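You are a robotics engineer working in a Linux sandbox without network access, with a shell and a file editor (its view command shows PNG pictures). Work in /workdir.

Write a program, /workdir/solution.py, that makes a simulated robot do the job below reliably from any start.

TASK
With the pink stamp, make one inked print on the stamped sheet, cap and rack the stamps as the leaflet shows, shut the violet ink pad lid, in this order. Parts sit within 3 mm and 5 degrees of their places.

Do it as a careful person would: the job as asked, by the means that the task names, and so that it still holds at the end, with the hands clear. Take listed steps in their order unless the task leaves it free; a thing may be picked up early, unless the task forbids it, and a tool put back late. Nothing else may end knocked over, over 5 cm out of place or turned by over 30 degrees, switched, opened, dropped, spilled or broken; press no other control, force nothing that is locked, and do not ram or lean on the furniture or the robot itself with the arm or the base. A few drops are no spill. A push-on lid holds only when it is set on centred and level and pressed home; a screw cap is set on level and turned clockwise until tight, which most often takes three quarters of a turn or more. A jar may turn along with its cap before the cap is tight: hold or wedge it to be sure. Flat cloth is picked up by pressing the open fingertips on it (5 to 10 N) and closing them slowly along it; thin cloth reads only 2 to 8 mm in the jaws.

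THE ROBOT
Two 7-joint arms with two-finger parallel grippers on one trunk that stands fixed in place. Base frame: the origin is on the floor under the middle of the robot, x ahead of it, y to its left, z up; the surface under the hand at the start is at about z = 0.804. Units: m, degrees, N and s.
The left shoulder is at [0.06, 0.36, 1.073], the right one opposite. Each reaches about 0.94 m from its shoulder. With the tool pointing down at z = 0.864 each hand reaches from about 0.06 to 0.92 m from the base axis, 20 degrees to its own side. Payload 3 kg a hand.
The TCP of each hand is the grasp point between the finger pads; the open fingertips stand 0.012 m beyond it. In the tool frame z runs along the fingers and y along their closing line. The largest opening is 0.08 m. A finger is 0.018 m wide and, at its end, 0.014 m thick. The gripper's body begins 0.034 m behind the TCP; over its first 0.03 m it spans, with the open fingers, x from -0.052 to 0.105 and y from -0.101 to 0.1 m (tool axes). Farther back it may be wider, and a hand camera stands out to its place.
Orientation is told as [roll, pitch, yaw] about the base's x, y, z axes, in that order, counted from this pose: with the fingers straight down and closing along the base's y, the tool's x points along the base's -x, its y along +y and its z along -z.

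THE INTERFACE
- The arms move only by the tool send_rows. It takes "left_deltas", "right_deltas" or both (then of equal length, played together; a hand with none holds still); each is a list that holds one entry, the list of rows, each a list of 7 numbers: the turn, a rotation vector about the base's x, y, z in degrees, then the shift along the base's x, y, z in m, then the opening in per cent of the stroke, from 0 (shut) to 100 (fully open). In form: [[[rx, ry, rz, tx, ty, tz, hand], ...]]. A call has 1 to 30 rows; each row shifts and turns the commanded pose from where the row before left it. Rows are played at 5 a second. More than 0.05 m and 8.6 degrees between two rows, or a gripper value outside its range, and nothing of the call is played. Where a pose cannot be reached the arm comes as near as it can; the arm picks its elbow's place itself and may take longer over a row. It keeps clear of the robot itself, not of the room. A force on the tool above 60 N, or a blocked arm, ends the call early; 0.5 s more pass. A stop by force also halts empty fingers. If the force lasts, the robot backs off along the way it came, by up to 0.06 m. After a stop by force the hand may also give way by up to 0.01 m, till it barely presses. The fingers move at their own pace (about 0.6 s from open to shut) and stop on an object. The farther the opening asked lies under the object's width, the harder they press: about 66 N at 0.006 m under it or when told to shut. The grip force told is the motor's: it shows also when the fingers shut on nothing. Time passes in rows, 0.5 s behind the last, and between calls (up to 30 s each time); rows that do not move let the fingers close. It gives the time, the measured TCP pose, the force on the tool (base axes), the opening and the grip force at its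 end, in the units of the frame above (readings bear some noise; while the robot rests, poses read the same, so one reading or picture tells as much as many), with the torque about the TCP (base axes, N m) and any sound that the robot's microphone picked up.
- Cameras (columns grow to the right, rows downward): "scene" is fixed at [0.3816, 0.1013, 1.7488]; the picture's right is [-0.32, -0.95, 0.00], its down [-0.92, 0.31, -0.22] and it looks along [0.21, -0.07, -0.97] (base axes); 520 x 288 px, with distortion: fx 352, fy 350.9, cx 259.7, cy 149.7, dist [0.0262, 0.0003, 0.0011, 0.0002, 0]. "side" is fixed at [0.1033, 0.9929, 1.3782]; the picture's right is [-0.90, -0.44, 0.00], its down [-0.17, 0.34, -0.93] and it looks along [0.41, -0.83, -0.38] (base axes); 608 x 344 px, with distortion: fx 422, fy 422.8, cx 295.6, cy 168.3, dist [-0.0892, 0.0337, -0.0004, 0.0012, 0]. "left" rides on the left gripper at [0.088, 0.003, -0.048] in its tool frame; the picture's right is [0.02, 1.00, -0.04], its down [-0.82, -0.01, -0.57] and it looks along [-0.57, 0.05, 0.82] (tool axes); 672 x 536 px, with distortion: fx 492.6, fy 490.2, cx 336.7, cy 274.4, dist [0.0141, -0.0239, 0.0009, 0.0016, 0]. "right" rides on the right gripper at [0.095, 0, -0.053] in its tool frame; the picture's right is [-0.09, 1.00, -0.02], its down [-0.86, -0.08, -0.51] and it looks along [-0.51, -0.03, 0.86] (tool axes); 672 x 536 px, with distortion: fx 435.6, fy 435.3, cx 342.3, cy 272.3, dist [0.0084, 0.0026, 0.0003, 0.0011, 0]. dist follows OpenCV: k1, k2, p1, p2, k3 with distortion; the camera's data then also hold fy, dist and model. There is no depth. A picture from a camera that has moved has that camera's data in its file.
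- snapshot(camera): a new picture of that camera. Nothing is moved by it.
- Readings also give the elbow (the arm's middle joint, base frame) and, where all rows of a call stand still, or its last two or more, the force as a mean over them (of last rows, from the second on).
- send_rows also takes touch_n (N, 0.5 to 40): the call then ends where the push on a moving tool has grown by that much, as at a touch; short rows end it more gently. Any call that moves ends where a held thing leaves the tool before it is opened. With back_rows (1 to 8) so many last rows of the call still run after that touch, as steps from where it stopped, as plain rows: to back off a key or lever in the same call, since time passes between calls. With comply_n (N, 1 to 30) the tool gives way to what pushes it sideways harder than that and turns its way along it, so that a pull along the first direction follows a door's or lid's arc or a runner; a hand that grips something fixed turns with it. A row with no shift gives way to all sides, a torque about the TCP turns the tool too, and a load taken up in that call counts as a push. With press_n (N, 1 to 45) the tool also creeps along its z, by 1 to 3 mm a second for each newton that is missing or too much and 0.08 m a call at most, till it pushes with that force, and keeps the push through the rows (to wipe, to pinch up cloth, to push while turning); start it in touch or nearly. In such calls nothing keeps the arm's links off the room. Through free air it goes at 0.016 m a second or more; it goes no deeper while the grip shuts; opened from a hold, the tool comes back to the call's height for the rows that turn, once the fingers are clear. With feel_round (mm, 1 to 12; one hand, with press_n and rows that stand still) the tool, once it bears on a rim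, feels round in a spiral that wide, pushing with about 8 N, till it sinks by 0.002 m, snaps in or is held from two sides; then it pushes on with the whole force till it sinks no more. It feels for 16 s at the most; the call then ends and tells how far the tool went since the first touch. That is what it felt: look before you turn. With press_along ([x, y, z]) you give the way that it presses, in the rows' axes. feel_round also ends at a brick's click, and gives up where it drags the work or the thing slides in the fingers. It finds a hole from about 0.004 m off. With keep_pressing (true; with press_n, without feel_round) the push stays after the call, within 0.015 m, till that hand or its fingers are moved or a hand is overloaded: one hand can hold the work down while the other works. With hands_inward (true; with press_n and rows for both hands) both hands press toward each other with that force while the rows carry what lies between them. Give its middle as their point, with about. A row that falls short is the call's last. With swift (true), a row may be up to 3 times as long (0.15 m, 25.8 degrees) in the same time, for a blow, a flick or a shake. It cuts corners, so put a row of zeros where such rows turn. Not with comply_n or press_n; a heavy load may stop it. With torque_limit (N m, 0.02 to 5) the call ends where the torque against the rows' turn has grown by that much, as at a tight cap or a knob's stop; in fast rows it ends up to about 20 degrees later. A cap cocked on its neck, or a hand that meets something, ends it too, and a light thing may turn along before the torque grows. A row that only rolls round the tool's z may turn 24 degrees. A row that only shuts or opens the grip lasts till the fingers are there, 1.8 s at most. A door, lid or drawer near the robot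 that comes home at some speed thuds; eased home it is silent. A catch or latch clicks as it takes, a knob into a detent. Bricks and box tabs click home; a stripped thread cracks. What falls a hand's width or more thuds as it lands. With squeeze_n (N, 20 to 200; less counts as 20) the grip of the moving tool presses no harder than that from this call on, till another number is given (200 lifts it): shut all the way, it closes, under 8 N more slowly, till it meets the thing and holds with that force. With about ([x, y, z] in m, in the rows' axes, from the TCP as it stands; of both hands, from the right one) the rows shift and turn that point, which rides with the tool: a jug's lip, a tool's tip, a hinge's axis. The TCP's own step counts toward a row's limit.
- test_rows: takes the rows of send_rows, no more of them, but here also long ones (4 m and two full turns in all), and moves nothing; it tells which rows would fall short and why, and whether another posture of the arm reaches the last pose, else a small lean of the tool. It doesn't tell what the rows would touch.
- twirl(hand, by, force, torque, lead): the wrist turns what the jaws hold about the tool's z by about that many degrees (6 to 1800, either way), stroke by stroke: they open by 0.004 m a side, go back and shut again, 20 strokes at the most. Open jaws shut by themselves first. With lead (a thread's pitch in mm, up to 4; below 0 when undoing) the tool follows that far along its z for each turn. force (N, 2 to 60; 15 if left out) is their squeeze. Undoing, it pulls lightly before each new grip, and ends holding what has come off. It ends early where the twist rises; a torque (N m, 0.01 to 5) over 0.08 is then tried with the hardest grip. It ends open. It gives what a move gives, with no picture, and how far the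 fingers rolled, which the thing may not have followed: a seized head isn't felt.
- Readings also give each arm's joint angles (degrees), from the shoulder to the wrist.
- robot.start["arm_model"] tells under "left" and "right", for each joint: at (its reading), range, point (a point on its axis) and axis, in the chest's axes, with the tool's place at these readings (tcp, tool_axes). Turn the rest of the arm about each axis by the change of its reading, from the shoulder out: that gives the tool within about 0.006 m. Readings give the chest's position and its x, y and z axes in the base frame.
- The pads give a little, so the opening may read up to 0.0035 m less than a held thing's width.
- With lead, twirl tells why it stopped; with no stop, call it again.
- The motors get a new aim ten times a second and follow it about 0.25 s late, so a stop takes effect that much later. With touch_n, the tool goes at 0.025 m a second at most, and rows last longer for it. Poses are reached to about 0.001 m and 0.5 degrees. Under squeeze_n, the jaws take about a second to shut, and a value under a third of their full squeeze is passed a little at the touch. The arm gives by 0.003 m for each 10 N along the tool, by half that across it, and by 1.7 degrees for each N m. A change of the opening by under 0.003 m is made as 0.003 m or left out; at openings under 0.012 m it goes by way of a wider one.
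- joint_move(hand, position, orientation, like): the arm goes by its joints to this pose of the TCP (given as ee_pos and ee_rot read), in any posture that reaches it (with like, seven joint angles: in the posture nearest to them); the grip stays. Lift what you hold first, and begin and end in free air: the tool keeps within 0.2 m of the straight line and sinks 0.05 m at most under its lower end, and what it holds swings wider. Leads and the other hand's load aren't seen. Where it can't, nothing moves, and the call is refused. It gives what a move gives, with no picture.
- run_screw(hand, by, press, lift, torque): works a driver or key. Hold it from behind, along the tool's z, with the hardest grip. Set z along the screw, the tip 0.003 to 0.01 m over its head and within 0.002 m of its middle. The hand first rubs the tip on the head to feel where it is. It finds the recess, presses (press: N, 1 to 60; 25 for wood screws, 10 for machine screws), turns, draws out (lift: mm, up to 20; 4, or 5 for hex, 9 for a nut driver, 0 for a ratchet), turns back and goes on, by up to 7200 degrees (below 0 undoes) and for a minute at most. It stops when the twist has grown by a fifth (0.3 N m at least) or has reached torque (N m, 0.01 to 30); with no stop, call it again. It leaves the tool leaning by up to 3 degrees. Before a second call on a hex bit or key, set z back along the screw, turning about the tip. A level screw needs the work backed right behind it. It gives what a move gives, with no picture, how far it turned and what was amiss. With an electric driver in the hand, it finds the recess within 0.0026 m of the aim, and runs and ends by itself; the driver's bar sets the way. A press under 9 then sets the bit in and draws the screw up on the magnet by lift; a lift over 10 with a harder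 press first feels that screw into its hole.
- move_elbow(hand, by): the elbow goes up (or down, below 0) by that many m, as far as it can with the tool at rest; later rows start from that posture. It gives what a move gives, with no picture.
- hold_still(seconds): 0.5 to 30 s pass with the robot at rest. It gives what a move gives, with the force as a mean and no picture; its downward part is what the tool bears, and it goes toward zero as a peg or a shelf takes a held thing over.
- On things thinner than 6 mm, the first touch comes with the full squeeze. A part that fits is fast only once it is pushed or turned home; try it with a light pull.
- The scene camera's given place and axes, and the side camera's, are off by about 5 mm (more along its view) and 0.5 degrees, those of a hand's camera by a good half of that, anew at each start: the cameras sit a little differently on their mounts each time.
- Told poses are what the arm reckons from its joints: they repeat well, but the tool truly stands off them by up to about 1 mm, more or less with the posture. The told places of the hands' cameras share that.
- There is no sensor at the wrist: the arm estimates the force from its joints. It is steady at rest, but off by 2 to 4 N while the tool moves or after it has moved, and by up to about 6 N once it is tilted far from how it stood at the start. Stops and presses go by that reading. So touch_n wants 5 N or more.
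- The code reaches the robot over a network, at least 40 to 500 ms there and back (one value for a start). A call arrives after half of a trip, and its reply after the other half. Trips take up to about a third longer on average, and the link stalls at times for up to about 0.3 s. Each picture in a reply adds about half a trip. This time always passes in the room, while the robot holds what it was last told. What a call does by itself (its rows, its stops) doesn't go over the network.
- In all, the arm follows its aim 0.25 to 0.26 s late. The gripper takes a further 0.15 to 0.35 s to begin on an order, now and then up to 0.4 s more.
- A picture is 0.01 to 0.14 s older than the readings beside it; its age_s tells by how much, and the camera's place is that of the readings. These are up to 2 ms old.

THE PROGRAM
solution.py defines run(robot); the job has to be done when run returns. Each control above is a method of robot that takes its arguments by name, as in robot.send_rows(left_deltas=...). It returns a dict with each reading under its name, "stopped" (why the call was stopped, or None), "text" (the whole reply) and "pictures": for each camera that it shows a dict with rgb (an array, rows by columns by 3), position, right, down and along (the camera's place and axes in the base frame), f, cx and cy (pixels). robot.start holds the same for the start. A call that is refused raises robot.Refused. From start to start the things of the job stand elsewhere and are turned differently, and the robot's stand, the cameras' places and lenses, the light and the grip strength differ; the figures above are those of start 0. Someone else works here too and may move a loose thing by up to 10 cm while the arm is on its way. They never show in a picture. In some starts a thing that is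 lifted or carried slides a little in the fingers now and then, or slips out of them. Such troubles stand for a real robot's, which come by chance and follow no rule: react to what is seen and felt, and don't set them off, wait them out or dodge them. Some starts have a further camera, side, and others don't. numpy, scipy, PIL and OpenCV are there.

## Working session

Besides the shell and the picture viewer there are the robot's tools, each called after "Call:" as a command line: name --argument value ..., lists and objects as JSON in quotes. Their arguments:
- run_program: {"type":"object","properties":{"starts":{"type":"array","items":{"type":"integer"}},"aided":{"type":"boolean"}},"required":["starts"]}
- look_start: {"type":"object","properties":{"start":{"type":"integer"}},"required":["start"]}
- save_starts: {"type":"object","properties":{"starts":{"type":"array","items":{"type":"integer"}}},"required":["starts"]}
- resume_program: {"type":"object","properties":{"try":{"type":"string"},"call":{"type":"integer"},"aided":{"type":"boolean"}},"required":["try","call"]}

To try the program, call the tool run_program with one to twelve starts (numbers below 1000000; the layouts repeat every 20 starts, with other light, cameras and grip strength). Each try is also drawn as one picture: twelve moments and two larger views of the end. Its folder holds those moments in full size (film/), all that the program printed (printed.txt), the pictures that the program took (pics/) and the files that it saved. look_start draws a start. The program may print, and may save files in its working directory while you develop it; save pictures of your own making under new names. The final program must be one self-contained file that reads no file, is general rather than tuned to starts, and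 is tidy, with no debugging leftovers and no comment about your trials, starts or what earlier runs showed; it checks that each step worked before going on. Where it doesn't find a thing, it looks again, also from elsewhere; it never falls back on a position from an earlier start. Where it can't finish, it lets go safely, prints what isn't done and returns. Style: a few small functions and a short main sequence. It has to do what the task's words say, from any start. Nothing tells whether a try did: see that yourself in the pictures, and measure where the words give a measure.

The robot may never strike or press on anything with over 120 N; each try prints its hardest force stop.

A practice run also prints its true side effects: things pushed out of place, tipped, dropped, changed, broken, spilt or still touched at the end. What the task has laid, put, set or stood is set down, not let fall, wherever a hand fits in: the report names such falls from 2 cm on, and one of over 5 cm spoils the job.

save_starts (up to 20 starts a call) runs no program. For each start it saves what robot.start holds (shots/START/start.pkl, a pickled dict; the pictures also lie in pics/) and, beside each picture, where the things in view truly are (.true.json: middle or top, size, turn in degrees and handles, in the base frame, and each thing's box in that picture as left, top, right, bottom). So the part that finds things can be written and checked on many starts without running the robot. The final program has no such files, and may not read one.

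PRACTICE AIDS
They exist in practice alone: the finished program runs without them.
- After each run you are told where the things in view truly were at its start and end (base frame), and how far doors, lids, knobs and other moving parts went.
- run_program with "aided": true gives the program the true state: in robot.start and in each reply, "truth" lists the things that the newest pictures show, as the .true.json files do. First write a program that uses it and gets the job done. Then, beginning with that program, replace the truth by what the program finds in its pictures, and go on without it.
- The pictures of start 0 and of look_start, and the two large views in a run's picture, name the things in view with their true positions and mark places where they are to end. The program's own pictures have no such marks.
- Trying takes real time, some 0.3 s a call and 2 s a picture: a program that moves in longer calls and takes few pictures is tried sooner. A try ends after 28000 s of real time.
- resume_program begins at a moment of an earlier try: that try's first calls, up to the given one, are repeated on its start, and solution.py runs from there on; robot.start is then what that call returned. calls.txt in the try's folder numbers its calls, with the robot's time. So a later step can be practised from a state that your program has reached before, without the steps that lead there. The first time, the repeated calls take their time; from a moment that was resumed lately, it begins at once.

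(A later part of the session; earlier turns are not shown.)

Call:
run_program --starts '[206,210,211,212,213,214,215,216,217,218,219]'

```text
start 206: the program ran to its end; ended at 764 s after 477 calls; force stops 0; side effects: none; picture: runs/042_start206/film.png
truly, at the start (base frame, m): pink stamp middle [0.645, -0.037, 0.812], turned -62.0 degrees; stamped sheet middle [0.71, -0.318, 0.796], its own corners [[0.599, -0.226, 0.798], [0.622, -0.437, 0.796], [0.825, -0.413, 0.799], [0.797, -0.2, 0.796]], 100% lying open; wooden stamp stand middle [0.75, 0.069, 0.808], turned -80.0 degrees; teal stamp middle [0.644, 0.087, 0.812], turned 86.0 degrees; cream stamp middle [0.662, 0.042, 0.812], turned 102.0 degrees; pink stamp cap middle [0.58, 0.06, 0.801], turned -82.0 degrees; teal stamp cap middle [0.579, -0.025, 0.801], turned -84.0 degrees; cream stamp cap middle [0.59, 0.139, 0.801], turned -83.0 degrees; violet ink pad lid middle [0.693, -0.103, 0.803], turned to 178.0 degrees (shut 0.0, open 178.0); violet ink pad middle [0.661, -0.153, 0.801], turned -33.0 degrees; blank white sheet middle [0.593, 0.345, 0.796], its own corners [[0.5, 0.433, 0.799], [0.541, 0.228, 0.799], [0.686, 0.257, 0.796], [0.645, 0.463, 0.796]], 100% lying open; red ink pad lid middle [0.742, 0.365, 0.808], turned to -0.0 degrees (shut 0.0, open 178.0); red ink pad middle [0.741, 0.364, 0.801], turned -130.0 degrees; stamp stand leaflet middle [0.917, 0.027, 0.92], turned -76.0 degrees
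truly, at the end (base frame, m): pink stamp middle [0.753, 0.119, 0.83], turned -34.0 degrees; stamped sheet middle [0.71, -0.318, 0.796], its own corners [[0.599, -0.226, 0.798], [0.622, -0.437, 0.796], [0.825, -0.413, 0.799], [0.797, -0.2, 0.796]], 100% lying open; wooden stamp stand middle [0.749, 0.069, 0.808], turned -80.0 degrees; teal stamp middle [0.761, 0.071, 0.83], turned 91.0 degrees; cream stamp middle [0.77, 0.024, 0.83], turned 102.0 degrees; pink stamp cap middle [0.753, 0.119, 0.816], turned -12.0 degrees; teal stamp cap middle [0.761, 0.071, 0.816], turned 180.0 degrees; cream stamp cap middle [0.77, 0.024, 0.816], turned -178.0 degrees; violet ink pad lid middle [0.666, -0.146, 0.808], turned to -0.0 degrees (shut 0.0, open 178.0); blank white sheet middle [0.593, 0.345, 0.796], its own corners [[0.5, 0.433, 0.799], [0.541, 0.228, 0.799], [0.686, 0.257, 0.796], [0.645, 0.463, 0.796]], 100% lying open; violet ink pad middle [0.667, -0.146, 0.801], turned -34.0 degrees; yellow slip middle [0.534, 0.569, 0.796], its own corners [[0.476, 0.638, 0.799], [0.488, 0.491, 0.796], [0.592, 0.499, 0.799], [0.581, 0.647, 0.796]], 100% lying open; red ink pad lid middle [0.742, 0.365, 0.808], turned to -0.0 degrees (shut 0.0, open 178.0); red ink pad middle [0.741, 0.364, 0.801], turned -130.0 degrees; desk lamp middle [0.745, 0.62, 1.024], turned -81.0 degrees
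truly, parts that move: violet ink pad lid turns from 0 (shut) to 178 (open) degrees: 178 at the start, -0 to 178 on the way, -0 at the end; red ink pad lid turns from 0 (shut) to 178 (open) degrees: -0 at the start, -0 to -0 on the way, -0 at the end; desk lamp switch slides from 0 (shut) to 2 (open) mm: -0 at the start, -0 to -0 on the way, -0 at the end
PRINT 0.0
make_print: the stamp left no print
PRINT 0.0
PRINT 0.151

start 210: the program ran to its end; ended at 837 s after 419 calls; force stops 0; side effects: none; picture: runs/042_start210/film.png
truly, at the start (base frame, m): pink stamp middle [0.682, -0.08, 0.813], turned -55.0 degrees; stamped sheet middle [0.778, -0.352, 0.797], its own corners [[0.658, -0.273, 0.799], [0.704, -0.48, 0.797], [0.903, -0.434, 0.8], [0.852, -0.225, 0.797]], 100% lying open; wooden stamp stand middle [0.783, -0.032, 0.809], turned -67.0 degrees; teal stamp middle [0.655, 0.052, 0.813], turned 94.0 degrees; cream stamp middle [0.693, 0.01, 0.813], turned 108.0 degrees; pink stamp cap middle [0.607, 0.009, 0.802], turned -75.0 degrees; teal stamp cap middle [0.607, -0.068, 0.802], turned -76.0 degrees; cream stamp cap middle [0.611, 0.099, 0.802], turned -77.0 degrees; violet ink pad lid middle [0.791, -0.193, 0.812], turned to 161.2 degrees (shut 0.0, open 178.0); blank white sheet middle [0.589, 0.294, 0.797], its own corners [[0.486, 0.371, 0.8], [0.551, 0.171, 0.801], [0.691, 0.217, 0.797], [0.627, 0.416, 0.797]], 100% lying open; red ink pad lid middle [0.724, 0.343, 0.809], turned to -0.0 degrees (shut 0.0, open 178.0); red ink pad middle [0.725, 0.343, 0.802], turned -21.0 degrees; desk lamp middle [0.709, 0.584, 1.025], turned -75.0 degrees; yellow slip middle [0.506, 0.51, 0.797], its own corners [[0.44, 0.572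, 0.8], [0.468, 0.427, 0.797], [0.571, 0.447, 0.8], [0.543, 0.592, 0.797]], 100% lying open; sponge middle [0.89, 0.375, 0.813]; desk lamp plug middle [0.943, 0.491, 0.947], turned -75.0 degrees
truly, at the end (base frame, m): pink stamp middle [0.775, 0.016, 0.831], turned -58.0 degrees; stamped sheet middle [0.778, -0.352, 0.797], its own corners [[0.658, -0.273, 0.799], [0.704, -0.48, 0.797], [0.903, -0.433, 0.8], [0.852, -0.225, 0.797]], 100% lying open; wooden stamp stand middle [0.782, -0.033, 0.809], turned -67.0 degrees; teal stamp middle [0.793, -0.028, 0.831], turned 105.0 degrees; cream stamp middle [0.812, -0.071, 0.831], turned 145.0 degrees; pink stamp cap middle [0.775, 0.016, 0.817], turned -17.0 degrees; teal stamp cap middle [0.793, -0.028, 0.817], turned -20.0 degrees; cream stamp cap middle [0.812, -0.071, 0.817], turned -14.0 degrees; violet ink pad lid middle [0.733, -0.198, 0.809], turned to -0.0 degrees (shut 0.0, open 178.0); blank white sheet middle [0.589, 0.294, 0.797], its own corners [[0.486, 0.371, 0.8], [0.551, 0.171, 0.801], [0.691, 0.217, 0.797], [0.627, 0.416, 0.797]], 100% lying open; yellow slip middle [0.506, 0.51, 0.797], its own corners [[0.44, 0.572, 0.8], [0.468, 0.427, 0.797], [0.571, 0.447, 0.8], [0.543, 0.592, 0.797]], 100% lying open; violet ink pad middle [0.733, -0.199, 0.802], turned -93.0 degrees; red ink pad lid middle [0.724, 0.343, 0.809], turned to -0.0 degrees (shut 0.0, open 178.0); red ink pad middle [0.725, 0.343, 0.802], turned -21.0 degrees; desk lamp middle [0.709, 0.584, 1.025], turned -75.0 degrees; sponge middle [0.89, 0.375, 0.813]
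truly, parts that move: violet ink pad lid turns from 0 (shut) to 178 (open) degrees: 161.2 at the start, -0 to 171.2 on the way, -0 at the end; red ink pad lid turns from 0 (shut) to 178 (open) degrees: -0 at the start, -0 to -0 on the way, -0 at the end; desk lamp switch slides from 0 (shut) to 2 (open) mm: -0 at the start, -0 to -0 on the way, -0 at the end
PRINT 0.154
cap_stamp: the cream stamp lies differently now

start 211: the program ran to its end; ended at 696 s after 376 calls; force stops 0; side effects: none; picture: runs/042_start211/film.png
truly, at the start (base frame, m): pink stamp middle [0.642, -0.035, 0.824], turned -63.0 degrees; stamped sheet middle [0.616, -0.339, 0.808], its own corners [[0.537, -0.218, 0.81], [0.497, -0.427, 0.808], [0.699, -0.463, 0.811], [0.733, -0.251, 0.808]], 100% lying open; wooden stamp stand middle [0.736, -0.037, 0.82], turned -103.0 degrees; teal stamp middle [0.676, 0.066, 0.824], turned 67.0 degrees; cream stamp middle [0.67, 0.014, 0.824], turned 81.0 degrees; pink stamp cap middle [0.58, 0.063, 0.813], turned -83.0 degrees; teal stamp cap middle [0.579, -0.019, 0.813], turned -103.0 degrees; cream stamp cap middle [0.638, 0.131, 0.813], turned -104.0 degrees; violet ink pad lid middle [0.654, -0.176, 0.814], turned to 178.0 degrees (shut 0.0, open 178.0); blank white sheet middle [0.696, 0.33, 0.808], its own corners [[0.632, 0.441, 0.811], [0.612, 0.232, 0.811], [0.76, 0.218, 0.808], [0.779, 0.427, 0.808]], 100% lying open; violet ink pad middle [0.601, -0.148, 0.813], turned -119.0 degrees; red ink pad lid middle [0.848, 0.313, 0.82], turned to -0.0 degrees (shut 0.0, open 178.0); red ink pad middle [0.848, 0.312, 0.813], turned -113.0 degrees; stamp stand leaflet middle [0.917, -0.061, 0.933], turned -94.0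 degrees
truly, at the end (base frame, m): pink stamp middle [0.759, 0.007, 0.842], turned -61.0 degrees; stamped sheet middle [0.616, -0.339, 0.808], its own corners [[0.537, -0.218, 0.81], [0.497, -0.427, 0.808], [0.699, -0.463, 0.811], [0.733, -0.251, 0.808]], 100% lying open; wooden stamp stand middle [0.736, -0.037, 0.82], turned -103.0 degrees; teal stamp middle [0.748, -0.04, 0.842], turned 58.0 degrees; cream stamp middle [0.737, -0.087, 0.842], turned 107.0 degrees; pink stamp cap middle [0.759, 0.007, 0.828], turned 1.0 degrees; teal stamp cap middle [0.748, -0.04, 0.828], turned -6.0 degrees; cream stamp cap middle [0.737, -0.087, 0.828], turned 15.0 degrees; violet ink pad lid middle [0.607, -0.153, 0.82], turned to -0.0 degrees (shut 0.0, open 178.0); blank white sheet middle [0.696, 0.33, 0.808], its own corners [[0.632, 0.441, 0.811], [0.612, 0.232, 0.811], [0.76, 0.218, 0.808], [0.779, 0.427, 0.808]], 100% lying open; violet ink pad middle [0.607, -0.154, 0.813], turned -120.0 degrees; yellow slip middle [0.704, 0.561, 0.808], its own corners [[0.669, 0.644, 0.811], [0.637, 0.5, 0.808], [0.74, 0.478, 0.811], [0.771, 0.622, 0.808]], 100% lying open; red ink pad lid middle [0.848, 0.313, 0.82], turned to -0.0 degrees (shut 0.0, open 178.0); red ink pad middle [0.848, 0.312, 0.813], turned -113.0 degrees; desk lamp middle [0.921, 0.549, 1.036], turned -98.0 degrees; desk lamp switch middle [0.985, 0.493, 0.83], slid to -0.0 (shut 0.0, open 0.002)
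truly, parts that move: violet ink pad lid turns from 0 (shut) to 178 (open) degrees: 178 at the start, -0 to 178 on the way, -0 at the end; red ink pad lid turns from 0 (shut) to 178 (open) degrees: -0 at the start, -0 to -0 on the way, -0 at the end; desk lamp switch slides from 0 (shut) to 2 (open) mm: -0 at the start, -0 to -0 on the way, -0 at the end
PRINT 0.155

start 212: the program ran to its end; ended at 762 s after 486 calls; force stops 0; side effects: none; picture: runs/042_start212/film.png
truly, at the start (base frame, m): pink stamp middle [0.637, -0.038, 0.816], turned -60.0 degrees; stamped sheet middle [0.647, -0.33, 0.8], its own corners [[0.554, -0.22, 0.802], [0.539, -0.432, 0.8], [0.743, -0.444, 0.803], [0.753, -0.229, 0.8]], 100% lying open; wooden stamp stand middle [0.724, 0.007, 0.812], turned -100.0 degrees; teal stamp middle [0.647, 0.074, 0.816], turned 79.0 degrees; cream stamp middle [0.658, 0.017, 0.816], turned 90.0 degrees; pink stamp cap middle [0.569, 0.056, 0.805], turned -80.0 degrees; teal stamp cap middle [0.57, -0.029, 0.805], turned -91.0 degrees; cream stamp cap middle [0.608, 0.128, 0.805], turned -95.0 degrees; violet ink pad lid middle [0.704, -0.209, 0.816], turned to 159.7 degrees (shut 0.0, open 178.0); violet ink pad middle [0.679, -0.155, 0.805], turned -156.0 degrees; blank white sheet middle [0.649, 0.343, 0.8], its own corners [[0.572, 0.446, 0.803], [0.577, 0.237, 0.803], [0.725, 0.24, 0.8], [0.72, 0.45, 0.8]], 100% lying open; red ink pad lid middle [0.788, 0.344, 0.812], turned to -0.0 degrees (shut 0.0, open 178.0); red ink pad middle [0.788, 0.342, 0.805], turned -115.0 degrees; stamp stand leaflet middle [0.899, 0.033, 0.93], turned -92.0 degrees
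truly, at the end (base frame, m): pink stamp middle [0.744, 0.052, 0.834], turned -89.0 degrees; stamped sheet middle [0.647, -0.331, 0.8], its own corners [[0.554, -0.22, 0.802], [0.539, -0.432, 0.8], [0.744, -0.444, 0.803], [0.753, -0.229, 0.8]], 100% lying open; wooden stamp stand middle [0.723, 0.007, 0.812], turned -100.0 degrees; teal stamp middle [0.735, 0.005, 0.834], turned 78.0 degrees; cream stamp middle [0.726, -0.043, 0.834], turned 117.0 degrees; pink stamp cap middle [0.744, 0.052, 0.82], turned -5.0 degrees; teal stamp cap middle [0.735, 0.005, 0.82], turned -177.0 degrees; cream stamp cap middle [0.726, -0.043, 0.82], turned 6.0 degrees; violet ink pad lid middle [0.677, -0.16, 0.812], turned to -0.0 degrees (shut 0.0, open 178.0); blank white sheet middle [0.649, 0.343, 0.8], its own corners [[0.572, 0.446, 0.803], [0.577, 0.237, 0.803], [0.725, 0.24, 0.8], [0.72, 0.45, 0.8]], 100% lying open; yellow slip middle [0.63, 0.574, 0.8], its own corners [[0.585, 0.652, 0.803], [0.571, 0.505, 0.8], [0.675, 0.495, 0.803], [0.69, 0.642, 0.8]], 100% lying open; violet ink pad middle [0.676, -0.16, 0.805], turned -157.0 degrees; red ink pad lid middle [0.788, 0.344, 0.812], turned to -0.0 degrees (shut 0.0, open 178.0); red ink pad middle [0.788, 0.342, 0.805], turned -115.0 degrees; desk lamp middle [0.846, 0.587, 1.028], turned -92.0 degrees; desk lamp switch middle [0.917, 0.539, 0.822], slid to -0.0 (shut 0.0, open 0.002)
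truly, parts that move: violet ink pad lid turns from 0 (shut) to 178 (open) degrees: 159.7 at the start, -0 to 171.4 on the way, -0 at the end; red ink pad lid turns from 0 (shut) to 178 (open) degrees: -0 at the start, -0 to -0 on the way, -0 at the end; desk lamp switch slides from 0 (shut) to 2 (open) mm: -0 at the start, -0 to -0 on the way, -0 at the end
make_print: the pink stamp is no longer under the hand
PRINT 0.144

start 213: the program ran to its end; ended at 626 s after 377 calls; force stops 0; side effects: none; picture: runs/042_start213/film.png
truly, at the start (base frame, m): pink stamp middle [0.624, -0.156, 0.824], turned -77.0 degrees; stamped sheet middle [0.579, -0.451, 0.809], its own corners [[0.506, -0.326, 0.811], [0.455, -0.532, 0.809], [0.654, -0.579, 0.812], [0.701, -0.369, 0.809]], 100% lying open; wooden stamp stand middle [0.722, -0.142, 0.82], turned -106.0 degrees; teal stamp middle [0.644, -0.042, 0.824], turned 75.0 degrees; cream stamp middle [0.652, -0.108, 0.824], turned 90.0 degrees; pink stamp cap middle [0.587, -0.046, 0.814], turned -97.0 degrees; teal stamp cap middle [0.561, -0.141, 0.814], turned -95.0 degrees; cream stamp cap middle [0.601, 0.001, 0.814], turned -95.0 degrees; violet ink pad lid middle [0.608, -0.274, 0.82], turned to 169.6 degrees (shut 0.0, open 178.0); violet ink pad middle [0.559, -0.239, 0.814], turned -126.0 degrees; blank white sheet middle [0.696, 0.212, 0.809], its own corners [[0.639, 0.327, 0.811], [0.608, 0.12, 0.812], [0.754, 0.098, 0.809], [0.785, 0.305, 0.809]], 100% lying open; red ink pad lid middle [0.833, 0.189, 0.82], turned to -0.0 degrees (shut 0.0, open 178.0); red ink pad middle [0.832, 0.189, 0.814], turned -152.0 degrees; stamp stand leaflet middle [0.871, -0.283, 0.939],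 turned -107.0 degrees
truly, at the end (base frame, m): pink stamp middle [0.747, -0.1, 0.843], turned -78.0 degrees; stamped sheet middle [0.579, -0.451, 0.809], its own corners [[0.506, -0.326, 0.811], [0.455, -0.532, 0.809], [0.654, -0.579, 0.812], [0.701, -0.369, 0.809]], 100% lying open; wooden stamp stand middle [0.722, -0.142, 0.82], turned -106.0 degrees; teal stamp middle [0.733, -0.146, 0.843], turned 70.0 degrees; cream stamp middle [0.719, -0.192, 0.843], turned 116.0 degrees; pink stamp cap middle [0.747, -0.1, 0.829], turned -16.0 degrees; teal stamp cap middle [0.733, -0.146, 0.829], turned -8.0 degrees; cream stamp cap middle [0.719, -0.192, 0.829], turned -5.0 degrees; violet ink pad lid middle [0.566, -0.247, 0.82], turned to -0.0 degrees (shut 0.0, open 178.0); violet ink pad middle [0.566, -0.248, 0.814], turned -127.0 degrees; yellow slip middle [0.718, 0.443, 0.809], its own corners [[0.687, 0.528, 0.811], [0.648, 0.385, 0.809], [0.749, 0.358, 0.812], [0.789, 0.5, 0.809]], 100% lying open; blank white sheet middle [0.696, 0.212, 0.809], its own corners [[0.639, 0.327, 0.811], [0.608, 0.12, 0.812], [0.754, 0.098, 0.809], [0.785, 0.305, 0.809]], 100% lying open; red ink pad lid middle [0.833, 0.189, 0.82], turned to -0.0 degrees (shut 0.0, open 178.0); red ink pad middle [0.832, 0.189, 0.814], turned -152.0 degrees; desk lamp middle [0.934, 0.419, 1.036], turned -102.0 degrees; stamp stand leaflet middle [0.871, -0.283, 0.939], turned -107.0 degrees
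truly, parts that move: violet ink pad lid turns from 0 (shut) to 178 (open) degrees: 169.6 at the start, -0 to 174.7 on the way, -0 at the end; red ink pad lid turns from 0 (shut) to 178 (open) degrees: -0 at the start, -0 to -0 on the way, -0 at the end
make_print: the pink stamp is no longer under the hand
PRINT 0.152

start 214: the program ran to its end; ended at 613 s after 375 calls; force stops 0; side effects: none; picture: runs/042_start214/film.png
truly, at the start (base frame, m): pink stamp middle [0.574, -0.033, 0.821], turned -64.0 degrees; stamped sheet middle [0.615, -0.32, 0.805], its own corners [[0.512, -0.22, 0.807], [0.518, -0.432, 0.805], [0.723, -0.423, 0.809], [0.711, -0.209, 0.805]], 100% lying open; wooden stamp stand middle [0.659, 0.01, 0.817], turned -78.0 degrees; teal stamp middle [0.582, 0.107, 0.821], turned 84.0 degrees; cream stamp middle [0.582, 0.015, 0.821], turned 97.0 degrees; pink stamp cap middle [0.514, 0.066, 0.81], turned -84.0 degrees; teal stamp cap middle [0.515, -0.003, 0.81], turned -86.0 degrees; cream stamp cap middle [0.518, 0.117, 0.81], turned -88.0 degrees; violet ink pad lid middle [0.634, -0.137, 0.816], turned to 169.6 degrees (shut 0.0, open 178.0); blank white sheet middle [0.55, 0.35, 0.805], its own corners [[0.464, 0.445, 0.808], [0.489, 0.237, 0.809], [0.636, 0.255, 0.805], [0.61, 0.463, 0.805]], 100% lying open; red ink pad lid middle [0.68, 0.357, 0.817], turned to -0.0 degrees (shut 0.0, open 178.0); red ink pad middle [0.68, 0.356, 0.81], turned -89.0 degrees; violet ink pad middle [0.575, -0.148, 0.81], turned -80.0 degrees; sponge middle [0.849, 0.311, 0.821]; yellow slip middle [0.509, 0.578, 0.805], its own corners [[0.456, 0.651, 0.808], [0.456, 0.503, 0.805], [0.561, 0.504, 0.809], [0.561, 0.652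, 0.805]], 100% lying open; desk lamp middle [0.722, 0.613, 1.033], turned -86.0 degrees
truly, at the end (base frame, m): pink stamp middle [0.661, 0.06, 0.839], turned -79.0 degrees; stamped sheet middle [0.615, -0.32, 0.805], its own corners [[0.512, -0.22, 0.808], [0.518, -0.432, 0.805], [0.723, -0.423, 0.809], [0.711, -0.209, 0.805]], 100% lying open; wooden stamp stand middle [0.659, 0.01, 0.817], turned -78.0 degrees; teal stamp middle [0.671, 0.013, 0.839], turned 84.0 degrees; cream stamp middle [0.682, -0.034, 0.839], turned 109.0 degrees; pink stamp cap middle [0.661, 0.06, 0.825], turned -5.0 degrees; teal stamp cap middle [0.671, 0.013, 0.825], turned -180.0 degrees; cream stamp cap middle [0.682, -0.034, 0.825], turned -2.0 degrees; violet ink pad lid middle [0.578, -0.147, 0.817], turned to -0.0 degrees (shut 0.0, open 178.0); blank white sheet middle [0.55, 0.35, 0.805], its own corners [[0.464, 0.445, 0.808], [0.489, 0.237, 0.809], [0.636, 0.255, 0.805], [0.61, 0.463, 0.805]], 100% lying open; violet ink pad middle [0.579, -0.148, 0.81], turned -80.0 degrees; yellow slip middle [0.509, 0.578, 0.805], its own corners [[0.456, 0.651, 0.808], [0.456, 0.503, 0.805], [0.561, 0.504, 0.809], [0.561, 0.652, 0.805]], 100% lying open; red ink pad lid middle [0.68, 0.357, 0.817], turned to -0.0 degrees (shut 0.0, open 178.0); red ink pad middle [0.68, 0.356, 0.81], turned -89.0 degrees; stamp stand leaflet middle [0.839, -0.077, 0.931], turned -82.0 degrees
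truly, parts that move: violet ink pad lid turns from 0 (shut) to 178 (open) degrees: 169.6 at the start, -0 to 172.7 on the way, -0 at the end; red ink pad lid turns from 0 (shut) to 178 (open) degrees: -0 at the start, -0 to -0 on the way, -0 at the end
PRINT 0.145

start 215: the program ran to its end; ended at 745 s after 423 calls; force stops 0; side effects: none; picture: runs/042_start215/film.png
truly, at the start (base frame, m): pink stamp middle [0.599, -0.138, 0.824], turned -69.0 degrees; stamped sheet middle [0.558, -0.434, 0.808], its own corners [[0.482, -0.311, 0.811], [0.437, -0.519, 0.808], [0.638, -0.56, 0.812], [0.678, -0.349, 0.808]], 100% lying open; wooden stamp stand middle [0.702, -0.101, 0.82], turned -102.0 degrees; teal stamp middle [0.63, -0.024, 0.824], turned 64.0 degrees; cream stamp middle [0.628, -0.068, 0.824], turned 85.0 degrees; pink stamp cap middle [0.548, -0.034, 0.813], turned -89.0 degrees; teal stamp cap middle [0.53, -0.105, 0.813], turned -106.0 degrees; cream stamp cap middle [0.587, 0.046, 0.813], turned -100.0 degrees; violet ink pad lid middle [0.655, -0.24, 0.815], turned to 178.0 degrees (shut 0.0, open 178.0); blank white sheet middle [0.655, 0.232, 0.808], its own corners [[0.594, 0.345, 0.811], [0.569, 0.137, 0.812], [0.716, 0.119, 0.808], [0.741, 0.328, 0.808]], 100% lying open; red ink pad lid middle [0.803, 0.219, 0.82], turned to -0.0 degrees (shut 0.0, open 178.0); red ink pad middle [0.803, 0.218, 0.813], turned -116.0 degrees; violet ink pad middle [0.602, -0.268, 0.813], turned -63.0 degrees; yellow slip middle [0.67, 0.463, 0.808], its own corners [[0.636, 0.548, 0.811], [0.601, 0.404, 0.808], [0.703, 0.379, 0.812], [0.738, 0.523, 0.808]], 100% lying open; sponge middle [0.91, 0.155, 0.824]; desk lamp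 middle [0.886, 0.446, 1.036], turned -100.0 degrees
truly, at the end (base frame, m): pink stamp middle [0.724, -0.057, 0.842], turned -67.0 degrees; stamped sheet middle [0.558, -0.434, 0.808], its own corners [[0.482, -0.311, 0.811], [0.437, -0.519, 0.808], [0.638, -0.56, 0.812], [0.678, -0.349, 0.808]], 100% lying open; wooden stamp stand middle [0.702, -0.101, 0.82], turned -102.0 degrees; teal stamp middle [0.714, -0.103, 0.842], turned 56.0 degrees; cream stamp middle [0.704, -0.151, 0.842], turned 114.0 degrees; pink stamp cap middle [0.724, -0.057, 0.828], turned -7.0 degrees; teal stamp cap middle [0.714, -0.103, 0.828], turned 4.0 degrees; cream stamp cap middle [0.704, -0.151, 0.828], turned 4.0 degrees; violet ink pad lid middle [0.605, -0.265, 0.82], turned to -0.0 degrees (shut 0.0, open 178.0); blank white sheet middle [0.655, 0.232, 0.808], its own corners [[0.594, 0.345, 0.811], [0.569, 0.137, 0.812], [0.716, 0.119, 0.808], [0.741, 0.328, 0.808]], 100% lying open; yellow slip middle [0.67, 0.463, 0.808], its own corners [[0.636, 0.548, 0.811], [0.601, 0.404, 0.808], [0.703, 0.379, 0.812], [0.738, 0.523, 0.808]], 100% lying open; violet ink pad middle [0.605, -0.266, 0.813], turned -64.0 degrees; red ink pad lid middle [0.803, 0.219, 0.82], turned to -0.0 degrees (shut 0.0, open 178.0); red ink pad middle [0.803, 0.218, 0.813], turned -116.0 degrees; desk lamp middle [0.886, 0.446, 1.036], turned -100.0 degrees; desk lamp switch middle [0.949, 0.388, 0.83], slid to -0.0 (shut 0.0, open 0.002)
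truly, parts that move: violet ink pad lid turns from 0 (shut) to 178 (open) degrees: 178 at the start, -0 to 178 on the way, -0 at the end; red ink pad lid turns from 0 (shut) to 178 (open) degrees: -0 at the start, -0 to -0 on the way, -0 at the end; desk lamp switch slides from 0 (shut) to 2 (open) mm: -0 at the start, -0 to -0 on the way, -0 at the end
PRINT 0.154
cap_stamp: the teal stamp is no longer under the hand

start 216: the program ran to its end; ended at 709 s after 429 calls; force stops 0; side effects: none; picture: runs/042_start216/film.png
truly, at the start (base frame, m): pink stamp middle [0.598, -0.029, 0.807], turned -61.0 degrees; stamped sheet middle [0.591, -0.322, 0.791], its own corners [[0.504, -0.207, 0.794], [0.478, -0.418, 0.791], [0.681, -0.441, 0.795], [0.703, -0.227, 0.791]], 100% lying open; wooden stamp stand middle [0.7, -0.016, 0.803], turned -93.0 degrees; teal stamp middle [0.624, 0.08, 0.807], turned 67.0 degrees; cream stamp middle [0.623, 0.036, 0.807], turned 88.0 degrees; pink stamp cap middle [0.532, 0.067, 0.796], turned -81.0 degrees; teal stamp cap middle [0.527, -0.005, 0.796], turned -103.0 degrees; cream stamp cap middle [0.576, 0.148, 0.796], turned -97.0 degrees; violet ink pad lid middle [0.629, -0.11, 0.799], turned to 175.1 degrees (shut 0.0, open 178.0); violet ink pad middle [0.586, -0.151, 0.796], turned -48.0 degrees; blank white sheet middle [0.63, 0.35, 0.791], its own corners [[0.56, 0.457, 0.794], [0.553, 0.248, 0.795], [0.701, 0.243, 0.791], [0.708, 0.452, 0.791]], 100% lying open; red ink pad lid middle [0.779, 0.336, 0.803], turned to -0.0 degrees (shut 0.0, open 178.0); stamp stand leaflet middle [0.878, 0.044, 0.916], turned -97.0 degrees; red ink pad middle [0.779, 0.335, 0.796], turned -117.0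 degrees
truly, at the end (base frame, m): pink stamp middle [0.714, 0.031, 0.825], turned -30.0 degrees; stamped sheet middle [0.591, -0.322, 0.791], its own corners [[0.504, -0.207, 0.794], [0.478, -0.418, 0.791], [0.681, -0.441, 0.795], [0.703, -0.227, 0.791]], 100% lying open; wooden stamp stand middle [0.7, -0.016, 0.803], turned -93.0 degrees; teal stamp middle [0.712, -0.017, 0.825], turned 47.0 degrees; cream stamp middle [0.709, -0.065, 0.825], turned 116.0 degrees; pink stamp cap middle [0.714, 0.031, 0.811], turned -8.0 degrees; teal stamp cap middle [0.712, -0.017, 0.811], turned 7.0 degrees; cream stamp cap middle [0.709, -0.065, 0.811], turned 11.0 degrees; violet ink pad lid middle [0.59, -0.146, 0.803], turned to -0.0 degrees (shut 0.0, open 178.0); blank white sheet middle [0.63, 0.35, 0.791], its own corners [[0.56, 0.457, 0.794], [0.553, 0.248, 0.795], [0.701, 0.243, 0.791], [0.708, 0.452, 0.791]], 100% lying open; red ink pad lid middle [0.779, 0.336, 0.803], turned to -0.0 degrees (shut 0.0, open 178.0); red ink pad middle [0.779, 0.335, 0.796], turned -117.0 degrees; violet ink pad middle [0.591, -0.147, 0.796], turned -48.0 degrees; yellow slip middle [0.625, 0.581, 0.791], its own corners [[0.584, 0.662, 0.794], [0.562, 0.516, 0.791], [0.665, 0.5, 0.795], [0.688, 0.646, 0.791]], 100% lying open; desk lamp middle [0.842, 0.583, 1.019], turned -95.0 degrees; desk lamp switch middle [0.909, 0.53, 0.813], slid to -0.0 (shut 0.0, open 0.002)
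truly, parts that move: violet ink pad lid turns from 0 (shut) to 178 (open) degrees: 175.1 at the start, -0 to 178 on the way, -0 at the end; red ink pad lid turns from 0 (shut) to 178 (open) degrees: -0 at the start, -0 to -0 on the way, -0 at the end; desk lamp switch slides from 0 (shut) to 2 (open) mm: -0 at the start, -0 to -0 on the way, -0 at the end
PRINT 0.149

start 217: the program did not end by itself; ended at 81 s after 37 calls; force stops 0; side effects: none; picture: runs/042_start217/film.png
truly, at the start (base frame, m): pink stamp middle [0.625, -0.048, 0.824], turned -80.0 degrees; stamped sheet middle [0.597, -0.336, 0.808], its own corners [[0.521, -0.213, 0.81], [0.476, -0.421, 0.808], [0.676, -0.462, 0.811], [0.717, -0.251, 0.808]], 100% lying open; wooden stamp stand middle [0.732, 0.002, 0.82], turned -103.0 degrees; teal stamp middle [0.647, 0.091, 0.824], turned 74.0 degrees; cream stamp middle [0.665, 0.03, 0.824], turned 88.0 degrees; pink stamp cap middle [0.594, 0.064, 0.813], turned -100.0 degrees; teal stamp cap middle [0.561, -0.005, 0.813], turned -96.0 degrees; cream stamp cap middle [0.618, 0.141, 0.813], turned -97.0 degrees; violet ink pad lid middle [0.627, -0.172, 0.82], turned to 167.9 degrees (shut 0.0, open 178.0); violet ink pad middle [0.569, -0.16, 0.813], turned -102.0 degrees; blank white sheet middle [0.696, 0.33, 0.808], its own corners [[0.636, 0.443, 0.811], [0.61, 0.235, 0.811], [0.757, 0.217, 0.808], [0.783, 0.425, 0.808]], 100% lying open; stamp stand leaflet middle [0.89, -0.134, 0.939], turned -103.0 degrees
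truly, at the end (base frame, m): pink stamp middle [0.625, -0.048, 0.824], turned -80.0 degrees; stamped sheet middle [0.597, -0.336, 0.808], its own corners [[0.521, -0.213, 0.81], [0.476, -0.421, 0.808], [0.676, -0.462, 0.811], [0.717, -0.251, 0.808]], 100% lying open; wooden stamp stand middle [0.732, 0.002, 0.82], turned -103.0 degrees; teal stamp middle [0.647, 0.091, 0.824], turned 74.0 degrees; cream stamp middle [0.665, 0.03, 0.824], turned 88.0 degrees; pink stamp cap middle [0.594, 0.064, 0.813], turned -100.0 degrees; teal stamp cap middle [0.561, -0.005, 0.813], turned -96.0 degrees; cream stamp cap middle [0.618, 0.141, 0.813], turned -97.0 degrees; violet ink pad lid middle [0.627, -0.172, 0.82], turned to 167.9 degrees (shut 0.0, open 178.0); violet ink pad middle [0.569, -0.16, 0.813], turned -102.0 degrees; blank white sheet middle [0.696, 0.33, 0.808], its own corners [[0.636, 0.443, 0.811], [0.61, 0.235, 0.811], [0.757, 0.217, 0.808], [0.783, 0.425, 0.808]], 100% lying open; stamp stand leaflet middle [0.89, -0.134, 0.939], turned -103.0 degrees; red ink pad lid middle [0.834, 0.32, 0.82], turned to -0.0 degrees (shut 0.0, open 178.0); red ink pad middle [0.835, 0.32, 0.813], turned -55.0 degrees
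truly, parts that move: violet ink pad lid turns from 0 (shut) to 178 (open) degrees: 167.9 at the start, 167.9 to 167.9 on the way, 167.9 at the end; red ink pad lid turns from 0 (shut) to 178 (open) degrees: -0 at the start, -0 to -0 on the way, -0 at the end

start 218: the program ran to its end; ended at 782 s after 395 calls; force stops 0; side effects: none; picture: runs/042_start218/film.png
truly, at the start (base frame, m): pink stamp middle [0.654, -0.005, 0.809], turned -58.0 degrees; stamped sheet middle [0.738, -0.282, 0.794], its own corners [[0.621, -0.197, 0.796], [0.658, -0.406, 0.794], [0.86, -0.368, 0.797], [0.817, -0.157, 0.794]], 100% lying open; wooden stamp stand middle [0.719, 0.168, 0.805], turned 101.0 degrees; teal stamp middle [0.646, 0.119, 0.809], turned 96.0 degrees; cream stamp middle [0.663, 0.064, 0.809], turned 106.0 degrees; pink stamp cap middle [0.582, 0.087, 0.799], turned -78.0 degrees; teal stamp cap middle [0.602, -0.002, 0.799], turned -74.0 degrees; cream stamp cap middle [0.584, 0.156, 0.799], turned -79.0 degrees; violet ink pad lid middle [0.703, -0.148, 0.803], turned to 173.1 degrees (shut 0.0, open 178.0); blank white sheet middle [0.576, 0.372, 0.794], its own corners [[0.477, 0.454, 0.796], [0.533, 0.251, 0.797], [0.675, 0.291, 0.794], [0.619, 0.493, 0.794]], 100% lying open; red ink pad lid middle [0.707, 0.394, 0.805], turned to -0.0 degrees (shut 0.0, open 178.0); red ink pad middle [0.708, 0.394, 0.798], turned -62.0 degrees; stamp stand leaflet middle [0.885, 0.139, 0.919], turned -80.0 degrees; violet ink pad middle [0.68, -0.093, 0.798], turned -158.0 degrees; sponge middle [0.889, 0.442, 0.81]
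truly, at the end (base frame, m): pink stamp middle [0.716, 0.118, 0.827], turned -27.0 degrees; stamped sheet middle [0.738, -0.281, 0.794], its own corners [[0.621, -0.197, 0.796], [0.659, -0.406, 0.794], [0.86, -0.367, 0.797], [0.816, -0.156, 0.794]], 100% lying open; wooden stamp stand middle [0.719, 0.168, 0.805], turned 101.0 degrees; teal stamp middle [0.708, 0.165, 0.827], turned 97.0 degrees; cream stamp middle [0.698, 0.212, 0.827], turned 112.0 degrees; pink stamp cap middle [0.716, 0.118, 0.814], turned -8.0 degrees; teal stamp cap middle [0.708, 0.165, 0.814], turned 173.0 degrees; cream stamp cap middle [0.698, 0.212, 0.814], turned -175.0 degrees; violet ink pad lid middle [0.681, -0.099, 0.805], turned to -0.0 degrees (shut 0.0, open 178.0); blank white sheet middle [0.576, 0.372, 0.794], its own corners [[0.477, 0.454, 0.796], [0.533, 0.251, 0.797], [0.675, 0.291, 0.794], [0.619, 0.493, 0.794]], 100% lying open; red ink pad lid middle [0.707, 0.394, 0.805], turned to -0.0 degrees (shut 0.0, open 178.0); red ink pad middle [0.708, 0.394, 0.798], turned -62.0 degrees; violet ink pad middle [0.68, -0.1, 0.798], turned -159.0 degrees; sponge middle [0.889, 0.442, 0.81]
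truly, parts that move: violet ink pad lid turns from 0 (shut) to 178 (open) degrees: 173.1 at the start, -0 to 178 on the way, -0 at the end; red ink pad lid turns from 0 (shut) to 178 (open) degrees: -0 at the start, -0 to -0 on the way, -0 at the end; desk lamp switch slides from 0 (shut) to 2 (open) mm: -0 at the start, -0 to -0 on the way, -0 at the end
make_print: the pink stamp is no longer under the hand
PRINT 0.139

start 219: the program ran to its end; ended at 873 s after 538 calls; force stops 0; side effects: none; picture: runs/042_start219/film.png
truly, at the start (base frame, m): pink stamp middle [0.683, 0.008, 0.81], turned -77.0 degrees; stamped sheet middle [0.625, -0.279, 0.794], its own corners [[0.557, -0.152, 0.796], [0.499, -0.356, 0.794], [0.696, -0.41, 0.797], [0.75, -0.201, 0.794]], 100% lying open; wooden stamp stand middle [0.781, 0.053, 0.806], turned -117.0 degrees; teal stamp middle [0.722, 0.137, 0.81], turned 60.0 degrees; cream stamp middle [0.712, 0.065, 0.81], turned 84.0 degrees; pink stamp cap middle [0.646, 0.118, 0.799], turned -97.0 degrees; teal stamp cap middle [0.616, 0.064, 0.799], turned -110.0 degrees; cream stamp cap middle [0.673, 0.179, 0.799], turned -101.0 degrees; violet ink pad lid middle [0.734, -0.088, 0.81], turned to 160.1 degrees (shut 0.0, open 178.0); blank white sheet middle [0.765, 0.38, 0.794], its own corners [[0.711, 0.497, 0.796], [0.673, 0.29, 0.797], [0.818, 0.263, 0.794], [0.856, 0.47, 0.794]], 100% lying open; violet ink pad middle [0.677, -0.104, 0.799], turned -74.0 degrees; red ink pad lid middle [0.897, 0.346, 0.806], turned to -0.0 degrees (shut 0.0, open 178.0); red ink pad middle [0.896, 0.345, 0.799], turned -142.0 degrees; stamp stand leaflet middle [0.943, -0.013, 0.923], turned -108.0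 degrees
truly, at the end (base frame, m): pink stamp middle [0.814, 0.091, 0.828], turned -84.0 degrees; stamped sheet middle [0.625, -0.279, 0.794], its own corners [[0.556, -0.152, 0.796], [0.499, -0.356, 0.794], [0.696, -0.409, 0.797], [0.75, -0.201, 0.794]], 100% lying open; wooden stamp stand middle [0.781, 0.053, 0.806], turned -117.0 degrees; teal stamp middle [0.792, 0.048, 0.828], turned 60.0 degrees; cream stamp middle [0.77, 0.005, 0.828], turned 116.0 degrees; pink stamp cap middle [0.814, 0.091, 0.814], turned 4.0 degrees; teal stamp cap middle [0.792, 0.048, 0.814], turned 112.0 degrees; cream stamp cap middle [0.77, 0.005, 0.814], turned 16.0 degrees; violet ink pad lid middle [0.685, -0.103, 0.806], turned to -0.0 degrees (shut 0.0, open 178.0); blank white sheet middle [0.765, 0.38, 0.794], its own corners [[0.711, 0.497, 0.796], [0.673, 0.29, 0.797], [0.818, 0.263, 0.794], [0.856, 0.47, 0.794]], 100% lying open; red ink pad lid middle [0.897, 0.346, 0.806], turned to -0.0 degrees (shut 0.0, open 178.0); red ink pad middle [0.896, 0.345, 0.799], turned -142.0 degrees; yellow slip middle [0.794, 0.61, 0.794], its own corners [[0.766, 0.696, 0.797], [0.722, 0.555, 0.794], [0.822, 0.523, 0.797], [0.866, 0.664, 0.794]], 100% lying open; violet ink pad middle [0.686, -0.104, 0.799], turned -75.0 degrees
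truly, parts that move: violet ink pad lid turns from 0 (shut) to 178 (open) degrees: 160.1 at the start, -0 to 166.4 on the way, -0 at the end; red ink pad lid turns from 0 (shut) to 178 (open) degrees: -0 at the start, -0 to -0 on the way, -0 at the end
PRINT 0.0
make_print: the stamp left no print
PRINT 0.0
PRINT 0.14
cap_stamp: the right hand lost what it held
```

```bash
cd /workdir; cat runs/042_start217/printed.txt; cat runs/042_start217/log.txt | cut -c1-150; tail -4 runs/042_start217/calls.txt; ls -la --time-style=full-iso runs/042_start217 runs/042_start216 | cut -c24-; for s in 206 219; do echo == $s; awk '/pick .* pink stamp/{f=1} /pick .* pink cap/{if(f)exit} f' runs/042_start$s/log.txt | cut -c1-130; done
```

```text
   posture left [6.9, -13.2, -5.8, 161.2, -2.5, 32.0, 3.4] 4.9
   -> [-32.2, -15.9, 37.3, 160.8, 17.6, 32.9, -10.8] 7.3
      look 0 right t 9.5
      look 1 right t 13.3
      look 2 right t 17.7
      look 3 right t 21.6
      look 4 right t 25.8
      t 35.3 right [0.4696, -0.05, 0.8205] 0.0203 [0.4, -3.3, 0.7] ['stopped in row 12 (right hand): the force on the tool changed by as much as was a
      t 38.7 right [0.4697, -0.0501, 0.8205] 0.0204 [1.5, -2.0, -0.1] ['stopped in row 5 (right hand): the force on the tool changed by as much as was
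   calibrated [ 0.  -1.3 -0.4 -0.1 -0.9 -5. ] 293 969
      look 5 left t 50.9
      look 6 left t 54.8
      look 7 left t 59.0
      look 8 left t 62.9
      look 9 left t 67.2
      t 76.3 left [0.4859, 0.0529, 0.8199] 0.02 [-0.9, 0.2, 1.1] ['stopped in row 13 (left hand): the force on the tool changed by as much as was aske
      t 79.6 left [0.4856, 0.0528, 0.8202] 0.02 [-0.6, 0.9, 1.9] ['stopped in row 5 (left hand): the force on the tool changed by as much as was asked
34 76.3 s send_rows
35 77.7 s send_rows
36 79.6 s send_rows
37 81.0 s send_rows


ent    4096 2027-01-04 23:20:35.430090740 +0000 .
ent    4096 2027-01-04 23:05:56.482048721 +0000 ..
ent    9207 1970-01-01 00:00:00.000000000 +0000 calls.txt
ent    4096 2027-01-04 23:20:35.366090737 +0000 film
ent 1435490 1970-01-01 00:00:00.000000000 +0000 film.png
ent  839496 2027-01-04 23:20:05.738089321 +0000 fits.jpg
ent   19045 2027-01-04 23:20:05.726089320 +0000 log.txt
ent   92353 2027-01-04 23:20:05.512343622 +0000 meta.pkl
ent    4096 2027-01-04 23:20:05.494196065 +0000 pics
ent      12 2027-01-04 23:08:14.538055321 +0000 printed.txt
ent   72552 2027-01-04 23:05:03.533599301 +0000 solution.py



ent    4096 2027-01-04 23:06:51.682051360 +0000 .
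ent    4096 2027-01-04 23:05:56.482048721 +0000 ..
ent     716 1970-01-01 00:00:00.000000000 +0000 calls.txt
ent    4096 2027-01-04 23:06:51.670051359 +0000 film
ent 1441591 1970-01-01 00:00:00.000000000 +0000 film.png
ent    1075 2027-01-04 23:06:25.238050095 +0000 log.txt
ent   12398 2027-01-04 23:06:13.109244607 +0000 meta.pkl
ent    4096 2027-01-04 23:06:13.088808136 +0000 pics
ent       0 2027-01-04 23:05:02.614827802 +0000 printed.txt
ent   72552 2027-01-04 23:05:02.297720650 +0000 solution.py
== 206
pick right pink stamp [ 0.6438 -0.0365  0.8121] [  0.   0. -16.]
      look 12 right t 106.4
      near 12 [ 0.6438 -0.0359  0.8111] s 0.81 
      look 13 right t 112.2
       free 2.5 0.53
      load 13 [ 0.6448 -0.0355  0.8732] s 0.53 [  1.    0.5 -17. ] [-0.1  0.1] o16.3
      look 14 right t 114.9
       free 0.9 0.45
      load 14 [ 0.6621 -0.1551  0.8733] s 0.45 [  1.1   0.5 -17.6] [-0.1  0.1] o16.3
      pad 14 [ 0.6782 -0.1296  0.8043] s 0.59 
      look 15 right t 116.9
       free 0.8 0.53
      load 15 [ 0.6617 -0.1547  0.831 ] s 0.53 [  0.6   0.3 -18. ] [-0.1  0.1] o16.0
   dab 4.5 [0.7 0.4 0. ]
   dab 7.3 [1.  0.6 0. ]
   dab 9.7 [1.  0.5 0. ]
   dab 11.2 [ 1.2  0.7 -0.1]
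   dab 13.2 [ 1.3  0.8 -0.1]
      look 16 right t 131.3
       free 5.1 0.55
      load 16 [ 0.6565 -0.2821  0.8709] s 0.55 [  4.    0.2 -21.1] [4.8 1.5] o16.0
      look 17 right t 134.5
       free 0.7 0.57
      load 17 [ 0.6537 -0.282   0.8214] s 0.57 [  4.6   0.7 -21.5] [4.8 1.5] o16.0
   dab 0.3 [ 0.   0.  -2.6]
   dab 1.1 [ 0.2 -0.3 -3.3]
   dab 2.9 [ 0.2 -0.3 -3.3]
   dab 6.9 [ 0.3 -0.2 -3.4]
   dab 8.8 [ 0.5 -0.2 -3.4]
   dab 10.5 [ 0.8  0.1 -3.4]
   dab 12.2 [ 1.1  0.2 -3.4]
      look 18 right t 151.7
PRINT 0.0
make_print: the stamp left no print
      look 19 right t 158.2
PRINT 0.0
      look 20 right t 160.5
       free 1.5 0.5
      load 20 [ 0.6605 -0.1556  0.8751] s 0.50 [  3.2  -0.  -20. ] [4.8 1.5] o16.0
      pad 20 [ 0.6767 -0.128   0.8045] s 0.62 
      look 21 right t 162.6
       free 3.2 0.55
      load 21 [ 0.6592 -0.1523  0.8309] s 0.55 [  2.7   0.2 -20. ] [4.8 1.5] o16.0
   dab 2.1 [-0.  -0.2 -1.5]
   dab 4.4 [ 0.1 -0.1 -1.5]
   dab 8.1 [ 0.4 -0.1 -1.6]
   dab 9.9 [ 0.8  0.3 -1.5]
   dab 11.1 [ 0.9  0.3 -1.5]
   dab 13.1 [ 1.2  0.5 -1.5]
      look 22 right t 178.6
       free 1.4 0.55
      load 22 [ 0.6526 -0.2827  0.8735] s 0.55 [  2.6   0.6 -20.1] [4.8 1.5] o16.0
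      look 23 right t 180.9
       free 1.6 0.57
      load 23 [ 0.6533 -0.2827  0.8212] s 0.57 [  3.    0.9 -20.3] [4.8 1.5] o16.0
   dab -0.8 [ 0.  -0.3 -2.4]
   dab 1.3 [ 0.  -0.3 -2.4]
   dab 3.3 [ 0.1 -0.3 -2.4]
   dab 7.3 [ 0.2 -0.2 -2.4]
   dab 8.9 [ 0.6 -0.2 -2.4]
   dab 10.3 [ 0.6 -0.1 -2.4]
   dab 12.2 [ 0.8  0.3 -2.5]
      look 24 right t 197.9
PRINT 0.151
      look 25 left t 204.5
   seed pink cap [1.08]
   gape 0.02
== 219
pick right pink stamp [0.6836 0.0059 0.811 ] [ 0.  0. 15.]
      look 12 right t 95.2
      near 12 [0.6837 0.006  0.8109] s 0.87 
      look 13 right t 102.0
       free 0.8 0.55
      load 13 [0.6843 0.0047 0.8705] s 0.55 [  0.3  -0.7 -15. ] [ 0.2 -0.1] o16.4
      look 14 right t 104.3
       free 0.4 0.52
      load 14 [ 0.6779 -0.1061  0.8711] s 0.52 [  0.6  -0.8 -15. ] [ 0.2 -0.1] o16.4
      pad 14 [ 0.7059 -0.0982  0.8044] s 0.66 
      look 15 right t 106.3
       free 0.3 0.58
      load 15 [ 0.6768 -0.1064  0.8308] s 0.58 [  0.4  -0.7 -14.7] [ 0.2 -0.1] o16.4
   dab 3.5 [ 0.2 -0.2 -0.5]
   dab 5.2 [ 0.7 -0.  -0.5]
   dab 7.9 [ 0.8  0.1 -0.5]
   dab 9.5 [ 0.9  0.1 -0.5]
   dab 11.4 [ 1.   0.1 -0.5]
   dab 12.7 [ 1.3  0.3 -0.8]
      look 16 right t 122.3
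       free 4.9 0.55
      load 16 [ 0.5834 -0.2644  0.8691] s 0.55 [  3.3  -1.  -16.9] [ 5.1 -0.1] o16.4
      look 17 right t 125.5
       free 0.7 0.53
      load 17 [ 0.5812 -0.2638  0.8203] s 0.53 [  3.7  -1.1 -16.9] [ 5.1 -0.1] o16.4
   dab 2.9 [-0.  -0.3 -0.6]
   dab 5.5 [ 0.  -0.3 -0.6]
   dab 7.1 [ 0.5 -0.3 -0.7]
   dab 11.6 [ 1.1 -0.1 -0.9]
   dab 12.2 [ 2.   0.1 -1.4]
      look 18 right t 139.5
PRINT 0.0
make_print: the stamp left no print
      look 19 right t 145.7
PRINT 0.0
      look 20 right t 148.2
       free 4.5 0.53
      load 20 [ 0.6743 -0.1067  0.8742] s 0.53 [ -0.3  -0.7 -15. ] [ 5.1 -0.1] o16.4
      pad 20 [ 0.7062 -0.098   0.8043] s 0.67 
      look 21 right t 151.4
       free 1.0 0.59
      load 21 [ 0.6767 -0.1067  0.8316] s 0.59 [ -0.8  -0.4 -14.8] [ 5.1 -0.1] o16.4
   dab 5.0 [-0.4 -0.9 -0.8]
   dab 6.0 [ 0.3 -0.4 -0.7]
   dab 8.1 [ 0.5 -0.3 -0.7]
   dab 9.4 [ 0.6 -0.2 -0.7]
   dab 12.6 [ 1.   0.1 -0.7]
      look 22 right t 167.2
       free 3.7 0.56
      load 22 [ 0.5819 -0.2641  0.8718] s 0.56 [ -0.4  -0.5 -14.7] [ 5.1 -0.1] o16.4
      look 23 right t 169.3
       free 4.7 0.56
      load 23 [ 0.5829 -0.2644  0.819 ] s 0.56 [  1.2  -1.  -16.3] [ 9.8 -0.2] o16.4
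   dab 3.4 [ 0.6 -0.3 -0.2]
   dab 4.8 [ 1.1 -0.2 -0.3]
   dab 6.8 [ 1.5 -0.  -0.5]
   dab 8.7 [ 1.9  0.2 -0.6]
   dab 11.3 [ 2.1  0.3 -0.7]
   dab 13.2 [ 2.6  0.4 -0.8]
   dab 16.2 [ 2.6  0.4 -0.8]
      look 24 right t 186.1
PRINT 0.14
      look 25 left t 192.5
   seed pink cap [1.07, 0.25, 0.24]
   gape 0.02
```

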